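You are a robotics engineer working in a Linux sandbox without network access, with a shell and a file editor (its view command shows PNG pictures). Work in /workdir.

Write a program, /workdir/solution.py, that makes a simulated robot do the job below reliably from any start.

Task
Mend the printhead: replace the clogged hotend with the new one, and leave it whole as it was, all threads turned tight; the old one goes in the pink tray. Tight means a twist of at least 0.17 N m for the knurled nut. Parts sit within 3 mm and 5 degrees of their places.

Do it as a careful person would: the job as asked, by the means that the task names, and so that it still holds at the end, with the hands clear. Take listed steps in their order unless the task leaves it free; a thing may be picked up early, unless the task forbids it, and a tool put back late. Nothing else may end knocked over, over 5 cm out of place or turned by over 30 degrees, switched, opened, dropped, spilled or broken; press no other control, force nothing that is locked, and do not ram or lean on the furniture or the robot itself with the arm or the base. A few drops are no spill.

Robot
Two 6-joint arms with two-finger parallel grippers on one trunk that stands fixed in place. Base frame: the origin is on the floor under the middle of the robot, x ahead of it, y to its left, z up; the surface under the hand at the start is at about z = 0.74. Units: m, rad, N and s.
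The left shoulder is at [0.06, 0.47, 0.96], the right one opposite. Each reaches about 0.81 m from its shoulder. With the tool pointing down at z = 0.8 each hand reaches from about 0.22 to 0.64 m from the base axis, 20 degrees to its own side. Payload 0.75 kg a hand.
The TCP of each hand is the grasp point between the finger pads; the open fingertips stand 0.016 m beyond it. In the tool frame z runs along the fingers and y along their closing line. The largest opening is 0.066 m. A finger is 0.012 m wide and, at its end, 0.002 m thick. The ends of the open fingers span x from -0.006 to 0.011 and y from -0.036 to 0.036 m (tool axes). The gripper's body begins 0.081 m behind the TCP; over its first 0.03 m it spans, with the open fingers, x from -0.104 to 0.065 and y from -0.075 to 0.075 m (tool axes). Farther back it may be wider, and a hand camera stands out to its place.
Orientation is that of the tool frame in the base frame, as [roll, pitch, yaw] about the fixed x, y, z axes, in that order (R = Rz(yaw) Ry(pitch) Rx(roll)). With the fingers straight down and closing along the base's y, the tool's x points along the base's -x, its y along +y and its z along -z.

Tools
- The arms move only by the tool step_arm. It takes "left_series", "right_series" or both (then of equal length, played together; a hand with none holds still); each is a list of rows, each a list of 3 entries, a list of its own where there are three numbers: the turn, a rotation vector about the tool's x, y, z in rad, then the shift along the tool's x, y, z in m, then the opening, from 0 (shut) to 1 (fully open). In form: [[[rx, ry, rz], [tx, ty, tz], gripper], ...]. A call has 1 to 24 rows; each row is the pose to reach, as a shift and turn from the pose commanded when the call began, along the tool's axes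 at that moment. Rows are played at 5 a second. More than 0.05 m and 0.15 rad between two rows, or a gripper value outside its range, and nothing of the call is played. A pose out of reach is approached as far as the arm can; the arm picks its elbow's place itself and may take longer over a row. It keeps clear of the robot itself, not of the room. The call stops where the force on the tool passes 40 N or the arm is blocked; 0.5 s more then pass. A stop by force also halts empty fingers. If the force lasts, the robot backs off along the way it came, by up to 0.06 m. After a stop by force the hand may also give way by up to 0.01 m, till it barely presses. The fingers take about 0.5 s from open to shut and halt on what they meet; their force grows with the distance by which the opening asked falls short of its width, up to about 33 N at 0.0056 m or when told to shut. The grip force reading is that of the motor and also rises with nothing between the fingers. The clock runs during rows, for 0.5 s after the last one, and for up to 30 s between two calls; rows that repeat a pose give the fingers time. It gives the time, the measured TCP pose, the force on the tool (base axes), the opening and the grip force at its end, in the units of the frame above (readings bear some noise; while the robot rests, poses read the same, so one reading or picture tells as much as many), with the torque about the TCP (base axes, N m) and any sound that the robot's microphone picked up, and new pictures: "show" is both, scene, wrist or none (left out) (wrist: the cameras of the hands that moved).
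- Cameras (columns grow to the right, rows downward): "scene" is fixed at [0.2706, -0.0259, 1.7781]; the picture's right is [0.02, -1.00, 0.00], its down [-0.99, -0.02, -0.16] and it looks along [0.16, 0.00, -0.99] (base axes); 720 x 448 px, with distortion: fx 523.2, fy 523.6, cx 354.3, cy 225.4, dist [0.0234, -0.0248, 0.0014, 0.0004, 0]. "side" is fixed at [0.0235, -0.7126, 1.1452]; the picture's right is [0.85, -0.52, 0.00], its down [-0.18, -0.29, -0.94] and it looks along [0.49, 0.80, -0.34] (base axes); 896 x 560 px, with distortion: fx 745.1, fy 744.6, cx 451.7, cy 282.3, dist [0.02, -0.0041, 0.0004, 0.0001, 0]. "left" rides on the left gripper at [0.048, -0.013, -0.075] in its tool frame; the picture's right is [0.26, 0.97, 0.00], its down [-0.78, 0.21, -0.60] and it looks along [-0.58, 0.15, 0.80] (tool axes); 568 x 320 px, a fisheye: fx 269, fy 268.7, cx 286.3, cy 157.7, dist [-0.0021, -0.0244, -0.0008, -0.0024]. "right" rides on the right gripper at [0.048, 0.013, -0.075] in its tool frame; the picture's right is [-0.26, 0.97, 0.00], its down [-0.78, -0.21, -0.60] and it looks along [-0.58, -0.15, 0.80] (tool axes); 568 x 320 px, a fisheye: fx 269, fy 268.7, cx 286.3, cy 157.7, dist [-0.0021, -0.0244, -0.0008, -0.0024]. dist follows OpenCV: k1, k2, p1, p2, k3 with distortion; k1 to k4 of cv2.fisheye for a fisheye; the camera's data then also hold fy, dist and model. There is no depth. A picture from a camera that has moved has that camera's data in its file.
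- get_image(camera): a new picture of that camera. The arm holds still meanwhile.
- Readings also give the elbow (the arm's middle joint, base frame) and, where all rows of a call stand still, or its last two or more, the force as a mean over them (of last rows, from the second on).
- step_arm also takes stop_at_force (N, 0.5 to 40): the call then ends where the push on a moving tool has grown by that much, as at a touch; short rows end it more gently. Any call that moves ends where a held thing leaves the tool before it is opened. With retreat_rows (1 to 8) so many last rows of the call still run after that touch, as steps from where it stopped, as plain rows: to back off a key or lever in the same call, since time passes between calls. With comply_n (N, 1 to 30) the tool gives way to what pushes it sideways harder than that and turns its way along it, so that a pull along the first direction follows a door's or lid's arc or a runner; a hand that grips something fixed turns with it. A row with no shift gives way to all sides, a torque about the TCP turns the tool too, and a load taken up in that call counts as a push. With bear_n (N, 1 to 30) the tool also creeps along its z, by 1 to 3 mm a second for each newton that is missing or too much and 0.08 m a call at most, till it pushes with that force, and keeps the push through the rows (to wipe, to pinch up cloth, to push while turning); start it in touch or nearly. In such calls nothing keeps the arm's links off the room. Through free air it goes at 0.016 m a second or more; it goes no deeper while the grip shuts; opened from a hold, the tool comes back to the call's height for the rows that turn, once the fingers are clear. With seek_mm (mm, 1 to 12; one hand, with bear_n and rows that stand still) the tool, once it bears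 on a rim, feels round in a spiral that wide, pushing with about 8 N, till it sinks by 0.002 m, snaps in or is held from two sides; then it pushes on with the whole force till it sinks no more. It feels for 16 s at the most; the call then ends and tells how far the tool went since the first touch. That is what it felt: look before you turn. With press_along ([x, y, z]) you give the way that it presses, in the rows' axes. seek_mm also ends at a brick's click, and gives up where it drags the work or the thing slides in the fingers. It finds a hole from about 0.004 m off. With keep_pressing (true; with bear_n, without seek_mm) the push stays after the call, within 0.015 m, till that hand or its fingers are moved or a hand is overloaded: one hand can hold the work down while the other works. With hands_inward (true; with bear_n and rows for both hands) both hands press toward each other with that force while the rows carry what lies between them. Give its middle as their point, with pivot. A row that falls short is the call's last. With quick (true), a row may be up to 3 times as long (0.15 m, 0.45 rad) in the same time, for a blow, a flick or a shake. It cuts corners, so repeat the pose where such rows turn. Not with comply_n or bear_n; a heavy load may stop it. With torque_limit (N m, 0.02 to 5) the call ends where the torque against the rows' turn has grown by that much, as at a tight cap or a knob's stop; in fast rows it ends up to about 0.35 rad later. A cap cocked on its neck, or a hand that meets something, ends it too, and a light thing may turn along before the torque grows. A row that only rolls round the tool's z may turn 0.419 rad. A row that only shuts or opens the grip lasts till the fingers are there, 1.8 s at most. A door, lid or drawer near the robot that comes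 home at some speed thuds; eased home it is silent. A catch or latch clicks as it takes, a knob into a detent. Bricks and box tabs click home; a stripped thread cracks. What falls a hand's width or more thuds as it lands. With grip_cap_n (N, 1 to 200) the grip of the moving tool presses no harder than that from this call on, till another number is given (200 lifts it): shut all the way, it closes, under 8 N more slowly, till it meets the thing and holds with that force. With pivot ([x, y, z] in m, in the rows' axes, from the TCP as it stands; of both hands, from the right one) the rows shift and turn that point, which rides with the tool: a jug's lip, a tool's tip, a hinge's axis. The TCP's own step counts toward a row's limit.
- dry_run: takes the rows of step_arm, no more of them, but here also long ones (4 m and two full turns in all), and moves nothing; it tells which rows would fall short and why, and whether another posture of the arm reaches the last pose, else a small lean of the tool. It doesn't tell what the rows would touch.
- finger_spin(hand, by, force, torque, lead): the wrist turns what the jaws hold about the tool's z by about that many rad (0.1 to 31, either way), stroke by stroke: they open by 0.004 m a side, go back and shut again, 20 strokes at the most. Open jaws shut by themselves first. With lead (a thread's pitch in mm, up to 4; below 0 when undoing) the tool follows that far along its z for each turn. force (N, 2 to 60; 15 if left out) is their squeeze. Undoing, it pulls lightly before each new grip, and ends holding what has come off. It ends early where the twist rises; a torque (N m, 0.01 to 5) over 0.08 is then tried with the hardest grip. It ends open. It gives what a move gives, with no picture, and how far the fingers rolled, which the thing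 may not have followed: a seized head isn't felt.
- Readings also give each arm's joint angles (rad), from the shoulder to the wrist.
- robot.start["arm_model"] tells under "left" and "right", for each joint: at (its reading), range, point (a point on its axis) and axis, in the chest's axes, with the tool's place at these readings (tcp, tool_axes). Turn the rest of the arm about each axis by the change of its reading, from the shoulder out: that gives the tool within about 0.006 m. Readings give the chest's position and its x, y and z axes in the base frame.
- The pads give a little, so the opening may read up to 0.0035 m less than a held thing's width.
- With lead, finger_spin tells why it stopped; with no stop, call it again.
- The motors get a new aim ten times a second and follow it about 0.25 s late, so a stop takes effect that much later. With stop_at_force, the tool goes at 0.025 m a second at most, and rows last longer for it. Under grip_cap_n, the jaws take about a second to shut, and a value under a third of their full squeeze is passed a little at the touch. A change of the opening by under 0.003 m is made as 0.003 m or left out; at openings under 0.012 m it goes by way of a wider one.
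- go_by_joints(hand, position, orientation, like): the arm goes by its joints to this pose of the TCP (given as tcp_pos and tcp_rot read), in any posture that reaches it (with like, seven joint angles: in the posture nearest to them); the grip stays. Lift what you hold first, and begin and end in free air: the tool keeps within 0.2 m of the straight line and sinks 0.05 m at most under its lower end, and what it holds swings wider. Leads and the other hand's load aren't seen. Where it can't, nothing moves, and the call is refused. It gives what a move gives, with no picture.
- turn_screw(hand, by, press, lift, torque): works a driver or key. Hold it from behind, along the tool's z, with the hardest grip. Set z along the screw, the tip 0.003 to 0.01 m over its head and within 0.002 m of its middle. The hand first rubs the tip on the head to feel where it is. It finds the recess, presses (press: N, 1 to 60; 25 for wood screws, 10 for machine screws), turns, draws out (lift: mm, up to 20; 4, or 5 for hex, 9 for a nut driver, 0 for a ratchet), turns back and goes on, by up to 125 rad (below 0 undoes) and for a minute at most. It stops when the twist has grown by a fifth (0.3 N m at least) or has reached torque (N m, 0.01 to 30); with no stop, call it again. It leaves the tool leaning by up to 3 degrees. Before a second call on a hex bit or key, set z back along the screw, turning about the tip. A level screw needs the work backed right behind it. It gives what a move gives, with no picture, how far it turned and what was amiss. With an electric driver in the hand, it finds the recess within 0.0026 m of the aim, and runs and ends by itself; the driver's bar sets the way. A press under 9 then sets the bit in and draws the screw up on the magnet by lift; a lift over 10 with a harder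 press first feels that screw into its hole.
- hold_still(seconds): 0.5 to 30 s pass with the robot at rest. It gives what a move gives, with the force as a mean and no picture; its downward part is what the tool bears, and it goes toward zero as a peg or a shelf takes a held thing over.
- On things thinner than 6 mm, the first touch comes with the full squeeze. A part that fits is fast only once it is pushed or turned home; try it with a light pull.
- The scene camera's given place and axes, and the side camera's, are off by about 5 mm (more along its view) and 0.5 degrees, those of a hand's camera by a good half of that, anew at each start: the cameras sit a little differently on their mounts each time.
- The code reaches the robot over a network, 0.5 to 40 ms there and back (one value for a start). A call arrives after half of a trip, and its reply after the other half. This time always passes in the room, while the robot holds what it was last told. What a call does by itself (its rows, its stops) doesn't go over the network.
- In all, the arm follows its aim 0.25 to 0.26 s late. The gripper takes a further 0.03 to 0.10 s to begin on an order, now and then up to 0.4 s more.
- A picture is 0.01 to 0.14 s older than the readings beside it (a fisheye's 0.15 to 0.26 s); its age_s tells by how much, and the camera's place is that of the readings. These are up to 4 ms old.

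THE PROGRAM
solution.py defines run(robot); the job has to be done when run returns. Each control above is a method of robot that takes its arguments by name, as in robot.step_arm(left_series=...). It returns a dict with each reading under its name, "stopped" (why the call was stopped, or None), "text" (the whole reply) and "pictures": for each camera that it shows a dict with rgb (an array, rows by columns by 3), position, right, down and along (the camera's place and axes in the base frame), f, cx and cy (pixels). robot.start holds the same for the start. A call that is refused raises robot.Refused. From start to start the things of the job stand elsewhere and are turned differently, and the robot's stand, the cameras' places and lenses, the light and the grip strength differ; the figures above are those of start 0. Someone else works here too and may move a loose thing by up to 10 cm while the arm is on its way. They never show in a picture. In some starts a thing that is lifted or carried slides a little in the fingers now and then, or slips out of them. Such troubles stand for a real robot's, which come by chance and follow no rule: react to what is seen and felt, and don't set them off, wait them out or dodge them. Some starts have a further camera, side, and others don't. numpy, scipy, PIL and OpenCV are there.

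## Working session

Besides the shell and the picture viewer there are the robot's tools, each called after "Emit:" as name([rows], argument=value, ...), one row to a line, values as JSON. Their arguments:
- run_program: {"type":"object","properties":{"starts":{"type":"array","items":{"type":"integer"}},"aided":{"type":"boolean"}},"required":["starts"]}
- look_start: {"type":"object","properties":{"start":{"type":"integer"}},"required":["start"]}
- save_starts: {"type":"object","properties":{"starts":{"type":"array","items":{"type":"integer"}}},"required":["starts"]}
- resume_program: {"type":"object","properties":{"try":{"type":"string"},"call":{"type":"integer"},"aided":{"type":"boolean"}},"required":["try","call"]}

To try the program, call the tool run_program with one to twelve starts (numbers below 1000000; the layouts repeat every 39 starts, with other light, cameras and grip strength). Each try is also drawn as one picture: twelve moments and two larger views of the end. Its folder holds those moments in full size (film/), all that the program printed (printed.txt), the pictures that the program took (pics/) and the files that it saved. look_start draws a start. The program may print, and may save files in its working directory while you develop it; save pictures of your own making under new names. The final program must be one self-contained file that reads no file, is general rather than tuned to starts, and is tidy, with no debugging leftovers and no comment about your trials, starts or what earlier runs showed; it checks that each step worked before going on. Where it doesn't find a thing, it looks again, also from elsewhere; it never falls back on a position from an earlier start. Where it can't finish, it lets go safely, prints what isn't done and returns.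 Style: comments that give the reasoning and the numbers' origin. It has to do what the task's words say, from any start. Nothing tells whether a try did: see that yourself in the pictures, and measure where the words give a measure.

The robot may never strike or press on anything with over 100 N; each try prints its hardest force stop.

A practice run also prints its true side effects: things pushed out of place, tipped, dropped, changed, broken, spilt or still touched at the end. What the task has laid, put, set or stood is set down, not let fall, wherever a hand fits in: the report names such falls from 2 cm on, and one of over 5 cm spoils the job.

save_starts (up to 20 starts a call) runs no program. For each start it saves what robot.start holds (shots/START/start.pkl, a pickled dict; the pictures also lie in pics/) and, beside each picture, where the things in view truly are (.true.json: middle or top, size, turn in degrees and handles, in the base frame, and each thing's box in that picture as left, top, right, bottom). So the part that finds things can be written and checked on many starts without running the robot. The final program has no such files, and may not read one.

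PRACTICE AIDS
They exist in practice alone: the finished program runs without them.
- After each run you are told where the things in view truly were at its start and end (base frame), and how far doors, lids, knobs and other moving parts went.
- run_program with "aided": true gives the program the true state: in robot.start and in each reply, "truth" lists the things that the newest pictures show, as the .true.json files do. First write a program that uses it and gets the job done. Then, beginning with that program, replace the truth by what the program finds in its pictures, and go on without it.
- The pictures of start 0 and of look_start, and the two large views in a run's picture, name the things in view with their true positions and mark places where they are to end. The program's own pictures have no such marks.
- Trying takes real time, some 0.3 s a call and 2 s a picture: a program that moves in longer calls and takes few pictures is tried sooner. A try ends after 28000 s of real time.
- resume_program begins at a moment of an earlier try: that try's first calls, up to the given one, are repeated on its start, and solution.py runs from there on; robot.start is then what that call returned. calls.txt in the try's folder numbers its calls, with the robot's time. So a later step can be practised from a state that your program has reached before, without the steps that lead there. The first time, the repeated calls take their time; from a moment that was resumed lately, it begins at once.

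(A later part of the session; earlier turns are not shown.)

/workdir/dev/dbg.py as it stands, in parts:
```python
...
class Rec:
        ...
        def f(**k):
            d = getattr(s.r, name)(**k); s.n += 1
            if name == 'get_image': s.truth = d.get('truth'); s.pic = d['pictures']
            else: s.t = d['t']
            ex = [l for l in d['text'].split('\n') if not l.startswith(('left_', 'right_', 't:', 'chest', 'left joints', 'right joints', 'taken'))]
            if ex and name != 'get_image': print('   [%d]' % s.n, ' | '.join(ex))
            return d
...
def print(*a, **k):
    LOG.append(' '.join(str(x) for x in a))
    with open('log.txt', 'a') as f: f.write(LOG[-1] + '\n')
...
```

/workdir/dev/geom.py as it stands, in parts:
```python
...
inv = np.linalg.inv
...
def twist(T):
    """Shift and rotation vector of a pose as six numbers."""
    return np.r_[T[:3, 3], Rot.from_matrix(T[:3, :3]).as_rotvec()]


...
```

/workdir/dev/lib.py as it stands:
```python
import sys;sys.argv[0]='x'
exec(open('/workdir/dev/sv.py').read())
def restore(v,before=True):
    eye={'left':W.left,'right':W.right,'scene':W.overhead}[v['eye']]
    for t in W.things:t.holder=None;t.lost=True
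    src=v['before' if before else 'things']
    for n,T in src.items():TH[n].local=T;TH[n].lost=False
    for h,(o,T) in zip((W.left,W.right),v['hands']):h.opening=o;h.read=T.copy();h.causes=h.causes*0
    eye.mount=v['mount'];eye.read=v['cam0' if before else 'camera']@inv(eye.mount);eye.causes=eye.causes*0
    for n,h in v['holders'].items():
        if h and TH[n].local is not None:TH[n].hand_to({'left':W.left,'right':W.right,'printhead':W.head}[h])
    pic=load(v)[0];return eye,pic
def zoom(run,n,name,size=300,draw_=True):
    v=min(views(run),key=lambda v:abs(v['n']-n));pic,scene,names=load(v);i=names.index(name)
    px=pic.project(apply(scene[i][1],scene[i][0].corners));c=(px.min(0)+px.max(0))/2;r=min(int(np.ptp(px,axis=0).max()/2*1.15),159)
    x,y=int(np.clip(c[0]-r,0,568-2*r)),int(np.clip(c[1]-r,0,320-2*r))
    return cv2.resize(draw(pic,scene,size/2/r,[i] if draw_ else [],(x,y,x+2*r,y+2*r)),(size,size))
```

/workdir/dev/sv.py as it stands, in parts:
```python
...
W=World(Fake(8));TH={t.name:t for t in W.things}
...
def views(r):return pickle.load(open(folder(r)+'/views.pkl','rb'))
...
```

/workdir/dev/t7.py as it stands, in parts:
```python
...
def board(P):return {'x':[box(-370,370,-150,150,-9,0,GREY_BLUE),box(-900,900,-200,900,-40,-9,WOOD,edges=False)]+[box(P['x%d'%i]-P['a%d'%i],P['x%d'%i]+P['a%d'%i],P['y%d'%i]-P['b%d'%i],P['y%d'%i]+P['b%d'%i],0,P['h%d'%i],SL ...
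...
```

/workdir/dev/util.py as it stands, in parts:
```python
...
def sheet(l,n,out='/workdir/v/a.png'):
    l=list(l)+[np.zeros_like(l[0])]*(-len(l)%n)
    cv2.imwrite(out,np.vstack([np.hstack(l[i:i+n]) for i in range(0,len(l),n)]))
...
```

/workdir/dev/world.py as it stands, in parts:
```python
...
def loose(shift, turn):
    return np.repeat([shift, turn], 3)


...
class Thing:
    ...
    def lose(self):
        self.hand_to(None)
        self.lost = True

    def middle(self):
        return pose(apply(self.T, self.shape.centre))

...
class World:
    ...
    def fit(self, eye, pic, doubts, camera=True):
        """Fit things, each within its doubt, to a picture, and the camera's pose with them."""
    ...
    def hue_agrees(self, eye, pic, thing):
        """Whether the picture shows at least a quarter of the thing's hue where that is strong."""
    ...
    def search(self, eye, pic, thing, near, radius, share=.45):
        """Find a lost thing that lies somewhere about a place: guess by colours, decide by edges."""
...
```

```bash
cd /workdir; f(){ awk -v a=$2 -v b=$3 '{n=$1; gsub(/[\[\]]/,"",n)} n+0>=a && n+0<=b || /truth/&&p{print} {p=(n+0>=a&&n+0<=b)}' runs/032_start$1/log.txt | grep -v "stops so far" | cut -c1-${4:-150}; }; f 58 630 760 | sed -e 's/new [^d]*duct/duct/' | cut -c1-140 | head -70; python3 dev/sv.py 32,58 "[638,647,649,658,720,740]" .8 3
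```

```text
    633 l cov 0.70/75 [-1.3 -1.2  0.   0.  -0.   0.3] duct 0.89/516 brd 0.91/176 | cam 1.7 0.7 w 0.85 m 391
    635 l cov 0.53/42 duct 0.03/15 [-1.3  1.8  0.   0.   0.  -0.2] brd 0.90/116 | cam 0.7 0.1 w 0.23 m 127
    635 l cov 0.53/42 duct 0.03/14 [-0.3  2.1  0.  -0.   0.  -0.4] brd 0.91/117 | cam 1.6 0.3 w 0.22 m 129
    635 l cov 0.53/42 duct 0.03/15 [-0.2  2.2  0.   0.   0.  -0.4] brd 0.92/116 | cam 1.8 0.3 w 0.23 m 130
    638 l cov 0.95/669 brd 0.86/169 head 0.98/217 | cam 1.5 1.2 w 0.93 m 532
  638 found fan duct 0.88 [-330.5   45.6    0.6   -2.1    1.6   -0.4]
  638 seat fan duct [-327.6   91.8  -43.4   -2.1    1.6   -0.8]
    642 l duct 0.84/487 [-0.  -0.9  0.8 -1.9  0.3 -0. ] brd 0.87/139 | cam 1.4 0.8 w 0.83 m 290
    644 l duct 0.84/455 brd 0.66/75 | cam 0.7 0.2 w 0.78 m 217
  646 settle 2 [ 1.1  2.8  0.2  0.8 -0.5 -0. ] [ 0.4  1.2  0.8  0.4 -0.3 -0.2]
    652 l duct 0.91/455 [-0.4  0.2  0.3 -0.7 -1.3 -0.3] brd 0.98/250 head 0.75/414 | cam 2.7 0.6 w 0.82 m 735
    654 l duct 0.91/460 brd 0.98/242 head 0.71/367 | cam 0.6 0.1 w 0.81 m 702
  660 settle 6 [-2.2 -1.6 -1.9 -0.5  0.5 -0.5] [-0.9  0.2  1.1  0.2  0.2 -0.2]
  661 insert 0 [-0.   2.  11.4  0.6 -0.3  0.1]
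    663 l duct 0.92/466 brd 0.99/239 head 0.69/346 | cam 0.4 0.1 w 0.77 m 656
  669 settle 6 [ 0.1 -2.1  2.7 -0.3  0.  -0. ] [-1.8 -0.2  0.4  0.4  0.2 -0. ]
  670 insert 1 [-0.9  3.4 11.2  0.5 -0.1  0.4]
    672 l duct 0.92/466 brd 0.94/227 head 0.69/354 | cam 0.2 0.1 w 0.78 m 659
  678 settle 6 [-1.9 -3.1  2.1 -0.5 -0.  -0.3] [-1.4  0.1 -0.3  0.6 -0.4  0.1]
  679 insert 2 [ 0.1  3.1 11.   0.5 -0.3  0.2]
    681 l duct 0.90/456 brd 0.97/239 head 0.72/365 | cam 0.3 0.1 w 0.81 m 720
  685 settle 4 [-1.8  0.1 -2.  -0.2 -0.3 -0.3] [-0.  -0.3  1.2  0.1 -0.6 -0.1]
  686 insert 3 [-0.1  2.9 11.   0.4 -0.2  0.3]
    688 l duct 0.91/458 brd 0.97/236 head 0.70/358 | cam 0.4 0.1 w 0.80 m 682
  692 settle 4 [-1.8 -2.   2.4 -0.3  0.1 -0.2] [ 0.2 -0.3  0.6  0.2 -0.4  0.3]
  693 insert 4 [-1.7  2.2 10.7  0.5 -0.2  0.3]
    695 l duct 0.91/457 brd 0.98/239 head 0.72/377 | cam 0.3 0.1 w 0.81 m 702
  701 settle 6 [-1.8 -2.7 -1.3 -0.1  0.1 -0.4] [ 0.2 -2.3  2.8  0.3 -0.4 -0.3]
  702 insert 5 [-0.6  3.6 10.8  0.3 -0.1  0.4]
    704 l duct 0.91/456 brd 0.98/237 head 0.69/355 | cam 0.3 0.1 w 0.80 m 686
  710 settle 6 [-1.8 -0.7  1.  -0.3  0.2 -0.3] [-0.9 -0.5  0.5  0.4 -0.1 -0.2]
  711 insert 6 [-1.2  4.4 10.9  0.7 -0.4  0.3]
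  711 !! the fan duct does not go into its place 
    713 l duct 0.91/458 brd 0.97/247 head 0.73/424 | cam 0.8 0.0 w 0.82 m 760
  713 place fan duct 5.06 [-170.   -10.     0.    -0.    -0.     0.1]
    716 l cov 0.91/298 duct 0.87/438 brd 0.94/139 | cam 2.4 0.4 w 0.88 m 486
    720 l cov 0.91/241 [-1.7 -0.6 -0.   0.   0.   0.1] duct 0.90/555 brd 0.93/145 | cam 0.3 0.1 w 0.89 m 495
    723 l tray 0.44/7 duct 0.82/179 nL 0.86/215 nR 0.84/222 bar 0.75/107 brd 0.87/392 head 0.87/1238 [0.8 2.2 0.  0.  0.  0.
    726 l cov 0.95/431 duct 0.87/502 brd 0.85/181 | cam 1.2 0.6 w 0.88 m 519
    728 l cov 0.80/107 duct 0.86/468 brd 0.97/119 | cam 0.7 0.2 w 0.85 m 374
  729 settle 1 [-0.7  1.5 -0.8 -0.1  0.3  0.4] [ 0.5  0.8  0.5 -0.3 -0.   0.3]
    735 l duct 0.90/431 brd 0.99/250 head 0.77/430 | cam 1.0 0.2 w 0.83 m 728
    737 l duct 0.89/424 brd 0.95/234 head 0.71/364 | cam 2.1 0.2 w 0.80 m 701
  743 settle 6 [-1.6 -1.4 -0.7 -0.2 -0.4  0.1] [-0.7  0.1 -0.   0.2 -0.5  0. ]
  744 insert 0 [ 0.   2.2 13.1  0.1 -0.1 -0.1]
    746 l duct 0.91/432 brd 0.98/241 head 0.64/317 | cam 2.0 0.2 w 0.77 m 666
  752 settle 6 [ 0.5 -0.5  4.  -0.3  0.2 -0.9] [-0.2 -0.7 -0.4 -0.3  0.5  0. ]
  753 insert 1 [ 0.4  0.1  7.5  0.3  0.2 -0.1]
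    755 l duct 0.89/410 brd 0.96/199 head 0.69/436 | cam 0.8 0.1 w 0.77 m 669
  755 inserted [ 0.7  0.3  0.6  0.5  0.4 -0.7]
    759 l duct 0.94/527 brd 0.92/250 head 0.82/652 | cam 0.6 0.1 w 0.84 m 699
  759 seat fan duct [ 0.4  0.4  0.4  0.5  0.  -0.8]
   truth fan duct [ -0.5 -43.   52. ] -1/0; clogged hotend [271.9 -80.3  12. ] 30/0
```

View /workdir/v/a.png

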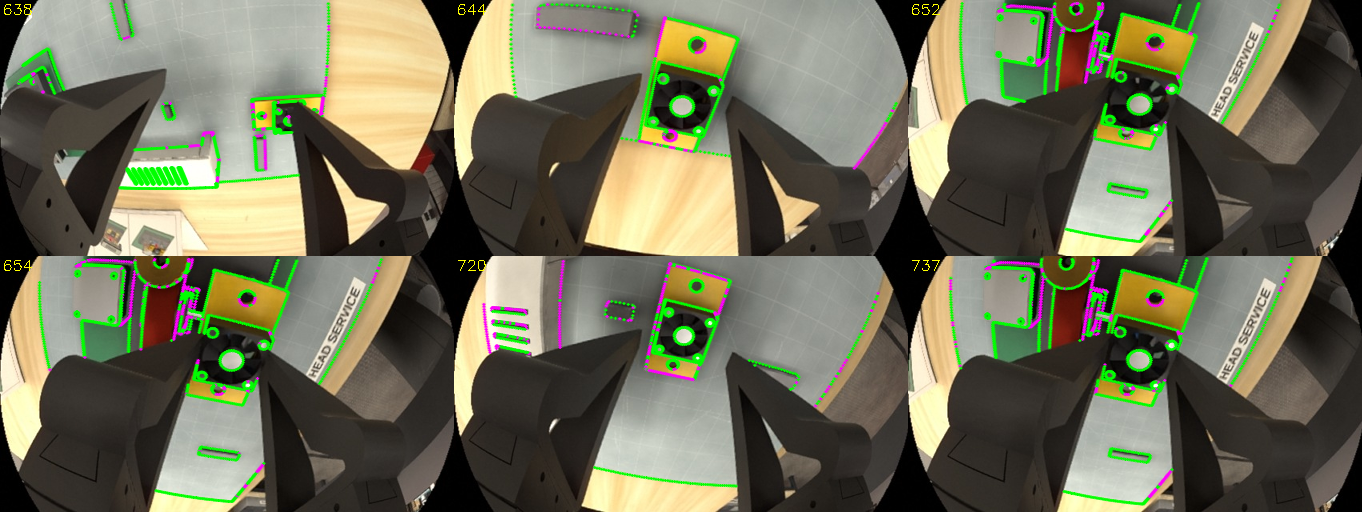

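```bash
cd /workdir; cat > dev/t9.py <<'E'
import sys;args=sys.argv[1:]
exec(open('/workdir/dev/lib.py').read())
k=np.array([1,1,1,57.3,57.3,57.3]);np.set_printoptions(precision=0)
note=lambda *a:print('  ',*[x*k if isinstance(x,np.ndarray) else round(x,2) if isinstance(x,float) else x for x in a])
ims=[]
for r,n,name in eval(args[0]):
    v=min(views(r),key=lambda v:abs(v['n']-n));eye,pic=restore(v,False);th=TH[name];T0=th.T
    ims.append(zoom(r,n,name,220,False));ims.append(zoom(r,n,name,220))
    for look in th.looks:
        th.shape=look;th.T=T0;f=W.fit(eye,pic,{th:loose(2,.05)},False);print(r,n,'belief',twist(inv(W.board.T)@T0)*k,'share %.2f/%d'%(f.share[0],f.count[0]),W.hue_agrees(eye,pic,th))
    th.lose();W.search(eye,pic,th,th.middle()[:3,3],150)
sheet(ims,6)
E
python3 dev/t9.py "[((32,58),9,'new hotend'),((32,58),151,'new hotend'),((32,42),227,'new hotend'),((32,207),142,'new hotend'),((32,76),276,'left nut'),((32,207),296,'left nut')]"; for d in runs/032_*; do awk '/^==/{s=$2} /insert [0-9]/{a[s]++} END{for(i=8;i<15;i++) if(i!=12) printf "%d ",a[i]; print ""}' $d/log.txt; done | tr '\n' '|'
```

```text
(32, 58) 9 belief [-223.  -83.    1.   -8.   -6.  104.] share 0.80/547 True
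(32, 58) 9 belief [-223.  -83.    1.   -8.   -6.  104.] share 0.74/630 True
   found new hotend 0.86 0 [-223.  -83.    2.  -10.   -5.  103.]
(32, 58) 151 belief [-223.  -83.    1.   -8.   -6.  104.] share 0.54/170 True
(32, 58) 151 belief [-223.  -83.    1.   -8.   -6.  104.] share 0.75/513 True
(32, 42) 227 belief [-182.   -7.    5.  -11.    2. -124.] share 0.51/145 True
(32, 42) 227 belief [-182.   -7.    5.  -11.    2. -124.] share 0.53/270 True
(32, 207) 142 belief [-210.  -97.    3.    3.  -14.   21.] share 0.77/536 True
(32, 207) 142 belief [-210.  -97.    3.    3.  -14.   21.] share 0.46/381 True
   found new hotend 0.78 0 [-213.  -98.    4.    4.    0.   21.]
(32, 76) 276 belief [-119.   40.    0.   -0.    0.    0.] share 0.87/224 True
(32, 76) 276 belief [-119.   40.    0.   -0.    0.    0.] share 0.85/176 True
   found left nut 0.86 0 [-122.   40.    0.    0.    0.   88.]
(32, 207) 296 belief [-120.  -69.    0.    0.    0.    0.] share 0.84/224 True
(32, 207) 296 belief [-120.  -69.    0.    0.    0.    0.] share 0.98/199 True
   found left nut 0.99 1 [-120.  -68.    4.    1.  -39.   85.]
1 1 1 1 1 1 |1 2 1 1 1 1 |1 1 1 2 1 1 |2 1 1 2 1 1 |0 0 0 0 0 0 |1 1 1 1 1 1 |1 1 1 1 1 1 |1 1 1 1 1 1 |1 1 1 2 9 1 |1 1 1 1 1 1 |2 1 1 2 1 1 |1 1 1 1 1 1 |
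```

View /workdir/v/a.png

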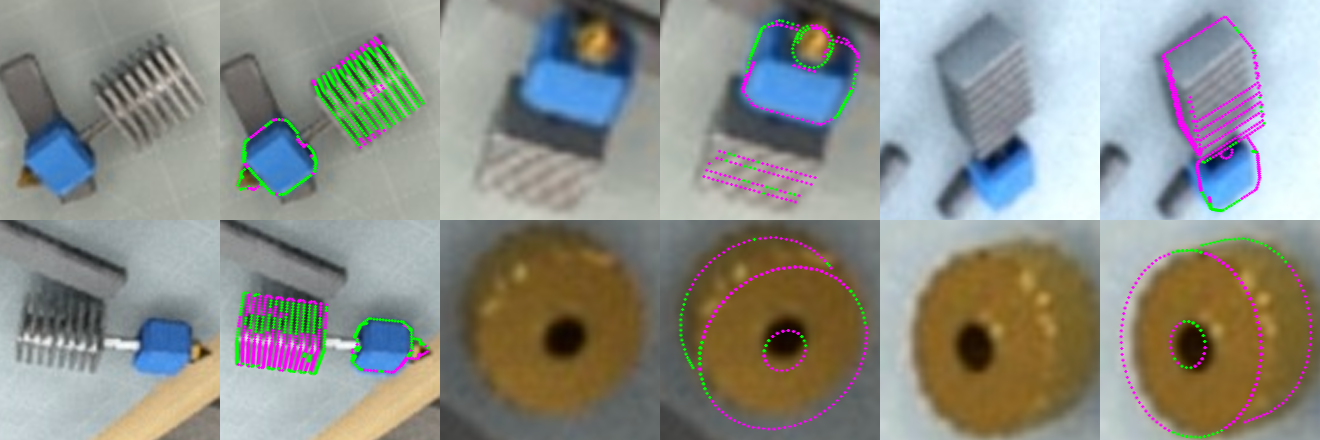

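```bash
cd /workdir/dev; ls; wc -l *.py; cat build; cat ed.py
```

```text
arm.py
brief
build
dbg.py
ed.py
geom.py
job.py
ksim.py
lib.py
models.py
old
par
st.py
sv.py
t2.py
t3.py
t5.py
t6.py
t7.py
t8.py
t9.py
track.py
util.py
world.py
   197 arm.py
    95 dbg.py
     4 ed.py
   212 geom.py
   782 job.py
    57 ksim.py
    17 lib.py
   119 models.py
    10 st.py
    20 sv.py
     9 t2.py
    26 t3.py
     3 t5.py
    27 t6.py
    31 t7.py
    25 t8.py
    12 t9.py
   101 track.py
    60 util.py
   544 world.py
  2351 total
#!/bin/sh
# usage: dev/build ["python settings"]
cd /workdir; cat dev/geom.py dev/track.py dev/models.py dev/arm.py dev/world.py dev/job.py dev/dbg.py > solution.py; echo "$1" >> solution.py; python3 -m py_compile solution.py
def sub(f,a,b,n=1):
    f='/workdir/dev/'+f;s=open(f).read(); assert s.count(a)>=1,(f,a); assert n==0 or s.count(a)==n,(f,a,s.count(a)); open(f,'w').write(s.replace(a,b))
def between(f,a,b,new):
    f='/workdir/dev/'+f;s=open(f).read();assert s.count(a)==1,(a,s.count(a));i=s.index(a);j=s.index(b,i+1);open(f,'w').write(s[:i]+new+s[j:])
```

```bash
cd /workdir/dev; cat geom.py track.py
```

```text
from collections import namedtuple
from contextlib import suppress
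from functools import lru_cache, partial
from itertools import product

import cv2
import numpy as np
from scipy.linalg import block_diag
from scipy.spatial.transform import Rotation as Rot

inv = np.linalg.inv
norm = np.linalg.norm
rad, deg = np.radians, np.degrees


def pose(p=(0, 0, 0), rv=(0, 0, 0)):
    """4x4 pose from a place and a rotation vector."""
    T = np.eye(4)
    T[:3, :3] = Rot.from_rotvec(rv).as_matrix()
    T[:3, 3] = p
    return T


def flat(x, y, z=0., yaw=0.):
    return pose((x, y, z), (0, 0, yaw))


def twist(T):
    """Shift and rotation vector of a pose as six numbers."""
    return np.r_[T[:3, 3], Rot.from_matrix(T[:3, :3]).as_rotvec()]


def untwist(x):
    return pose(x[:3], x[3:])


def apply(T, X):
    return np.asarray(X, float) @ T[:3, :3].T + T[:3, 3]


def yaw_of(T):
    return np.arctan2(T[1, 0] - T[0, 1], T[0, 0] + T[1, 1])


def tilt_of(T):
    return np.arccos(np.clip(T[2, 2], -1, 1))


def raised(T, height):
    return pose((0, 0, height)) @ T


def unit(v):
    return v / np.maximum(norm(v, axis=-1, keepdims=True), 1e-12)


class Picture:
    """A camera picture with its lens, and its read pose in the base frame (mm)."""

    def __init__(self, d):
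        self.rgb = np.asarray(d['rgb'])
        self.h, self.w = self.rgb.shape[:2]
        self.f = np.array([d['f'], d.get('fy', d['f'])])
        self.c = np.array([d['cx'], d['cy']])
        self.k = np.r_[d.get('dist', ()), np.zeros(5)][:5]
        self.fisheye = d.get('model') == 'fisheye'
        self.read = pose(np.array(d['position']) * 1000)
        self.read[:3, :3] = Rot.from_matrix(np.array([d['right'], d['down'], d['along']]).T).as_matrix()
        self.smooth = cv2.GaussianBlur(self.rgb.astype(np.float32), (0, 0), 0.7)

    def project(self, X):
        k = self.k
        if self.fisheye:
            r = np.maximum(np.hypot(X[..., 0], X[..., 1]), 1e-9)
            a = np.minimum(np.arctan2(r, X[..., 2]), 1.5)
            s = a * a
            xy = X[..., :2] * (a * (1 + s * (k[0] + s * (k[1] + s * (k[2] + s * k[3])))) / r)[..., None]
        else:
            z = np.maximum(X[..., 2], 1e-6)
            x, y = np.clip(X[..., 0] / z, -1.3, 1.3), np.clip(X[..., 1] / z, -1.3, 1.3)
            s = x * x + y * y
            g = 1 + s * (k[0] + s * (k[1] + s * k[4]))
            xy = np.stack([x * g + 2 * k[2] * x * y + k[3] * (s + 2 * x * x),
                           y * g + 2 * k[3] * x * y + k[2] * (s + 2 * y * y)], -1)
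        return xy * self.f + self.c

    def rays(self, px):
        """Unit rays (camera axes) through pixels."""
        px = np.asarray(px, float)
        xy = (px - self.c) / self.f
        k = self.k
        if self.fisheye:
            r = np.maximum(norm(xy, axis=-1), 1e-9)
            a = r.copy()
            for _ in range(8):
                s = np.minimum(a, 1.35) ** 2
                a = r / (1 + s * (k[0] + s * (k[1] + s * (k[2] + s * k[3]))))
            return np.concatenate([xy * (np.sin(a) / r)[..., None], np.cos(a)[..., None]], -1)
        X = np.concatenate([xy, np.ones(xy.shape[:-1] + (1,))], -1)
        for _ in range(5):
            X[..., :2] += (px - self.project(X)) / self.f
        return unit(X)

    def inside(self, px, margin=3):
        ok = (px[..., 0] > margin) & (px[..., 0] < self.w - 1 - margin)
        ok &= (px[..., 1] > margin) & (px[..., 1] < self.h - 1 - margin)
        # The fisheye's picture circle darkens from about 1 rad off its axis.
        return ok & (norm((px - self.c) / self.f, axis=-1) < 1.0) if self.fisheye else ok

    def colours(self, px):
        """Colours at an (n, m, 2) array of pixels."""
        px = px.astype(np.float32)
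        return cv2.remap(self.smooth, px[..., 0], px[..., 1], cv2.INTER_LINEAR, borderMode=cv2.BORDER_REPLICATE)


class Solid:
    """A convex prism: a polygon (counter-clockwise) drawn out from z0 to z1, then placed."""

    def __init__(self, polygon, z0, z1, colour, place=None, top=None, edges=True):
        low = np.c_[polygon, np.full(len(polygon), z0)]
        high = np.c_[polygon if top is None else top, np.full(len(low), z1)]
        if place is not None:
            low, high = apply(place, low), apply(place, high)
        low1, high1 = np.roll(low, -1, 0), np.roll(high, -1, 0)
        side = unit(np.cross(low1 - low, high - low))
        up = np.tile((np.eye(4) if place is None else place)[:3, 2], (len(low), 1))
        self.normals = np.vstack([side, up[:1], -up[:1]])
        self.offsets = np.sum(self.normals * np.vstack([low, high[:1], low[:1]]), 1)
        self.colour = colour
        self.corners = np.vstack([low, high])
        # An edge: its ends and the normals of the two faces that meet in it.
        self.edges = np.stack([np.vstack([low, high, low]), np.vstack([low1, high1, high]),
                               np.vstack([side, side, side]), np.vstack([-up, up, np.roll(side, 1, 0)])], 1)
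        if not edges:
            self.edges = self.edges[:0]


def rect(x0, x1, y0, y1, r=0.):
    if not r:
        return np.array([(x0, y0), (x1, y0), (x1, y1), (x0, y1)], float)
    centres = [(x1 - r, y1 - r), (x0 + r, y1 - r), (x0 + r, y0 + r), (x1 - r, y0 + r)]
    return np.array([(x + r * np.cos(a), y + r * np.sin(a))
                     for i, (x, y) in enumerate(centres) for a in rad(90 * i + np.array([0, 30, 60, 90]))])


def ring(x, y, r, n=12):
    a = (np.arange(n) + .5) * 2 * np.pi / n
    return np.c_[x + r * np.cos(a), y + r * np.sin(a)] if n > 16 else np.c_[
        x + r * (1 + 3.3 / n ** 2) * np.cos(a), y + r * (1 + 3.3 / n ** 2) * np.sin(a)]


def box(x0, x1, y0, y1, z0, z1, colour, r=0., **more):
    return Solid(rect(x0, x1, y0, y1, r), z0, z1, colour, **more)


def rod(x, y, r, z0, z1, colour, n=12, **more):
    return Solid(ring(x, y, r, n), z0, z1, colour, **more)


class Shape:
    """A rigid thing made of solids, with points strewn along its edges."""

    def __init__(self, solids, spacing=1.5, counts=None):
        self.solids = solids
        self.normals = np.vstack([s.normals for s in solids]).astype(np.float32)
        self.offsets = np.concatenate([s.offsets for s in solids]).astype(np.float32)
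        self.first = np.cumsum([0] + [len(s.offsets) for s in solids])[:-1]
        self.colours = np.array([s.colour for s in solids], float)
        self.corners = np.vstack([s.corners for s in solids])
        self.centre = (self.corners.max(0) + self.corners.min(0)) / 2
        self.radius = norm(self.corners - self.centre, axis=1).max()
        edges = np.vstack([s.edges for s in solids])
        length = norm(edges[:, 1] - edges[:, 0], axis=1)
        self.counts = np.round(length / spacing + .2).astype(int) if counts is None else counts
        share = np.concatenate([(np.arange(n) + .5) / max(n, 1) for n in self.counts] + [[]])
        self.owner = np.repeat(np.repeat(np.arange(len(solids)), [len(s.edges) for s in solids]), self.counts)
        edges = np.repeat(edges, self.counts, 0)
        self.points = edges[:, 0] + share[:, None] * (edges[:, 1] - edges[:, 0])
        self.tangents = unit(edges[:, 1] - edges[:, 0])
        self.faces = edges[:, 2:]

    def distance(self, X):
        """About how far each point (shape's frame) lies outside the shape; below 0 inside."""
        return np.maximum.reduceat(X @ self.normals.T - self.offsets, self.first, axis=1).min(1)

    def cast(self, T, rays):
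        """Distance along each camera ray to the shape at pose T (camera axes), and the solid hit."""
        origin = inv(T)[:3, 3]
        rays = rays @ T[:3, :3]
        dist, which = np.full(len(rays), np.inf), np.zeros(len(rays), int)
        to = self.centre - origin
        near = np.flatnonzero(to @ to - (rays @ to) ** 2 < self.radius ** 2)
        gap = (self.offsets - self.normals @ origin).astype(np.float32)[:, None]
        for i in range(0, len(near), 1000):
            k = near[i:i + 1000]
            slope = self.normals @ rays[k].T.astype(np.float32) + np.float32(1e-12)
            t = gap / slope
            enter = np.maximum.reduceat(np.where(slope < 0, t, np.float32(-1e9)), self.first)
            leave = np.minimum.reduceat(np.where(slope > 0, t, np.float32(1e9)), self.first)
            enter[(enter > leave) | (enter < 0)] = np.inf
            dist[k], which[k] = enter.min(0), enter.argmin(0)
        return dist, which


def cast(scene, rays):
    """First hit of camera rays in a scene, a list of (shape, pose): distance, colour, scene index."""
    dist, colour, index = np.full(len(rays), np.inf), np.full((len(rays), 3), np.nan), np.full(len(rays), -1)
    for i, (shape, T) in enumerate(scene):
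        d, which = shape.cast(T, rays)
        closer = d < dist
        dist[closer], colour[closer], index[closer] = d[closer], shape.colours[which[closer]], i
    return dist, colour, index


class Edges:
    """The edge points of one thing of a scene that the picture should show, and how they look."""

    def __init__(self, pic, scene, index, most=900):
        shape, T = scene[index]
        self.pic, self.shape = pic, shape
        X = apply(T, shape.points)
        front = np.einsum('nfk,nk->nf', shape.faces @ T[:3, :3].T, X) < 0
        px = pic.project(X)
        # Only outlines count: one face seen, the other turned away; or the rim of a thin marking.
        k = np.flatnonzero((front[:, 0] != front[:, 1]) | (front.all(1) & (np.sum(shape.faces[:, 0] * shape.faces[:, 1], 1) < .5)))
        k = k[pic.inside(px[k]) & (X[k, 2] > 5)]
        if len(k) > 3 * most:
            k = k[np.linspace(0, len(k) - 1, 3 * most).astype(int)]
        k = k[cast(scene, unit(X[k]))[0] > norm(X[k], axis=1) - .8]
        along = unit(pic.project(X[k] + .2 * shape.tangents[k] @ T[:3, :3].T) - px[k])
        across = np.c_[-along[:, 1], along[:, 0]]
        _, a, ia = cast(scene, pic.rays(px[k] - 1.5 * across))
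        _, b, ib = cast(scene, pic.rays(px[k] + 1.5 * across))
        own = shape.colours[shape.owner[k]]
        ok = (norm(np.nan_to_num(b - a), axis=1) > 28) & ((ia == index) & (a == own).all(1) | (ib == index) & (b == own).all(1))
        self.k, self.across, self.before, self.after = k[ok], across[ok], a[ok], b[ok]
        self.X = shape.points[self.k]

    def search(self, T, reach):
        """Look across each edge for its step in colour; gives the pixels found and their weights."""
        px = self.pic.project(apply(T, self.X))
        if not len(px):
            return px, np.zeros(0)
        steps = np.arange(-reach - 2.5, reach + 2.6, .5)
        along = np.c_[self.across[:, 1], -self.across[:, 0]]
        line = px[:, None] + steps[None, :, None] * self.across[:, None]
        seen = np.sqrt(sum(self.pic.colours(line + s * along[:, None]) for s in (-1, 0, 1)) / 3 + 10)
        want = np.sqrt(self.after + 10) - np.sqrt(self.before + 10)
        step = seen[:, 4:] - seen[:, :-4]
        score = np.einsum('nsc,nc->ns', step, unit(want))
        # Both sides have to be of about the right hue, however bright the light on them is.
        hue = unit(seen)
        wrong = (norm(hue[:, :-8] - unit(np.sqrt(self.before + 10))[:, None], axis=2)
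                 + norm(hue[:, 8:] - unit(np.sqrt(self.after + 10))[:, None], axis=2))
        mid = score[:, 2:-2]
        peak = (mid >= score[:, 1:-3]) & (mid > score[:, 3:-1])
        offset = steps[4:-4]
        merit = np.minimum(mid, .5 * norm(want, axis=1)[:, None]) * peak * np.exp(-(wrong / .17) ** 2 / 2)
        best = (merit * np.exp(-(offset / (.8 * reach + 1)) ** 2 / 2)).argmax(1)
        rows = np.arange(len(best))
        a, b, c = (score[rows, best + i] for i in (1, 2, 3))
        shift = offset[best] + .5 * np.clip((a - c) / (2 * np.minimum(a + c - 2 * b, -1e-6)), -.5, .5)
        weight = np.clip((merit[rows, best] - .2) / .6, 0, 1)
        # Among fins or slots, the next one looks the same: such an edge says little till the reach is short.
        rival = (merit * (np.abs(offset - shift[:, None]) > 2)).max(1) > .7 * merit[rows, best]
        return px + shift[:, None] * self.across, weight * np.where(rival, .25, 1)


class Fit:
    """Moves the things of a scene until the edges of the tracked ones lie on the picture's.

    A motion is (the indices that it moves, its frame in the camera's axes, its covariance); they are
    applied in their order. Holds each motion's size (`steps`), the covariance left of the last one, and
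    for each tracked thing how many of its edge points were found, and which share of them that is.
    """

    def __init__(self, pic, scene, tracked, motions):
        """`tracked` maps scene indices to the pixels by which each may be off at first."""
        cov = block_diag(*[m[2] for m in motions])
        x, now, drift = np.zeros(len(cov)), scene, np.inf
        for longest in [r for r in (18, 12, 8) if r < max(tracked.values())] + [5, 3, 2, 2]:
            if drift > 1.5:
                edges, drawn = [Edges(pic, now, i) for i in tracked], now
                sizes = [len(e.X) for e in edges]
                owner = np.repeat(list(tracked), sizes)
                across = np.vstack([e.across for e in edges])

            def points(placed):
                return np.vstack([apply(placed[i][1], e.X) for i, e in zip(tracked, edges)])
            reach = np.minimum(longest, np.maximum(np.round(list(tracked.values())), 5))
            found, weight = map(np.concatenate, zip(*[e.search(now[i][1], r) for i, e, r in zip(tracked, edges, reach)]))
            for scale in np.maximum(np.outer((.6, .35, .2), np.repeat(reach, sizes)), .6):
                X = points(now)
                px = pic.project(X)
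                slope = np.stack([np.sum((pic.project(X + .05 * e) - px) * across, 1) for e in np.eye(3)], 1) / .05
                J = np.hstack([np.hstack([slope @ F[:3, :3], np.cross(X - F[:3, 3], slope) @ F[:3, :3]])
                               * np.isin(owner, members)[:, None] for members, F, _ in motions])
                miss = np.sum((found - px) * across, 1)
                # Neighbouring points share their errors, so each counts as if it were off by 1.5 px.
                w = weight / (1 + (miss / scale) ** 2) ** 2 / np.maximum(1.5, scale) ** 2
                blend = inv(np.eye(len(x)) + cov @ J.T @ (J * w[:, None]))
                x = x + blend @ (cov @ J.T @ (w * miss) - x)
                now = list(scene)
                for (members, F, _), step in zip(motions, x.reshape(-1, 6)):
                    for i in members:
                        now[i] = (now[i][0], F @ untwist(step) @ inv(F) @ now[i][1])
            drift = np.percentile(np.r_[0, norm(pic.project(points(now)) - pic.project(points(drawn)), axis=1)], 90)
        good = (weight > .2) & (np.abs(miss) < 1.2)
        self.scene, self.steps, self.cov = now, x.reshape(-1, 6), (blend @ cov)[-6:, -6:]
        self.count = np.array([np.sum(good & (owner == i)) for i in tracked])
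        self.share = self.count / np.maximum(sizes, 1)
        self.whole = good.sum() / (len(good) + 20)
        self.merit = self.share @ np.minimum(self.count, 200)
```

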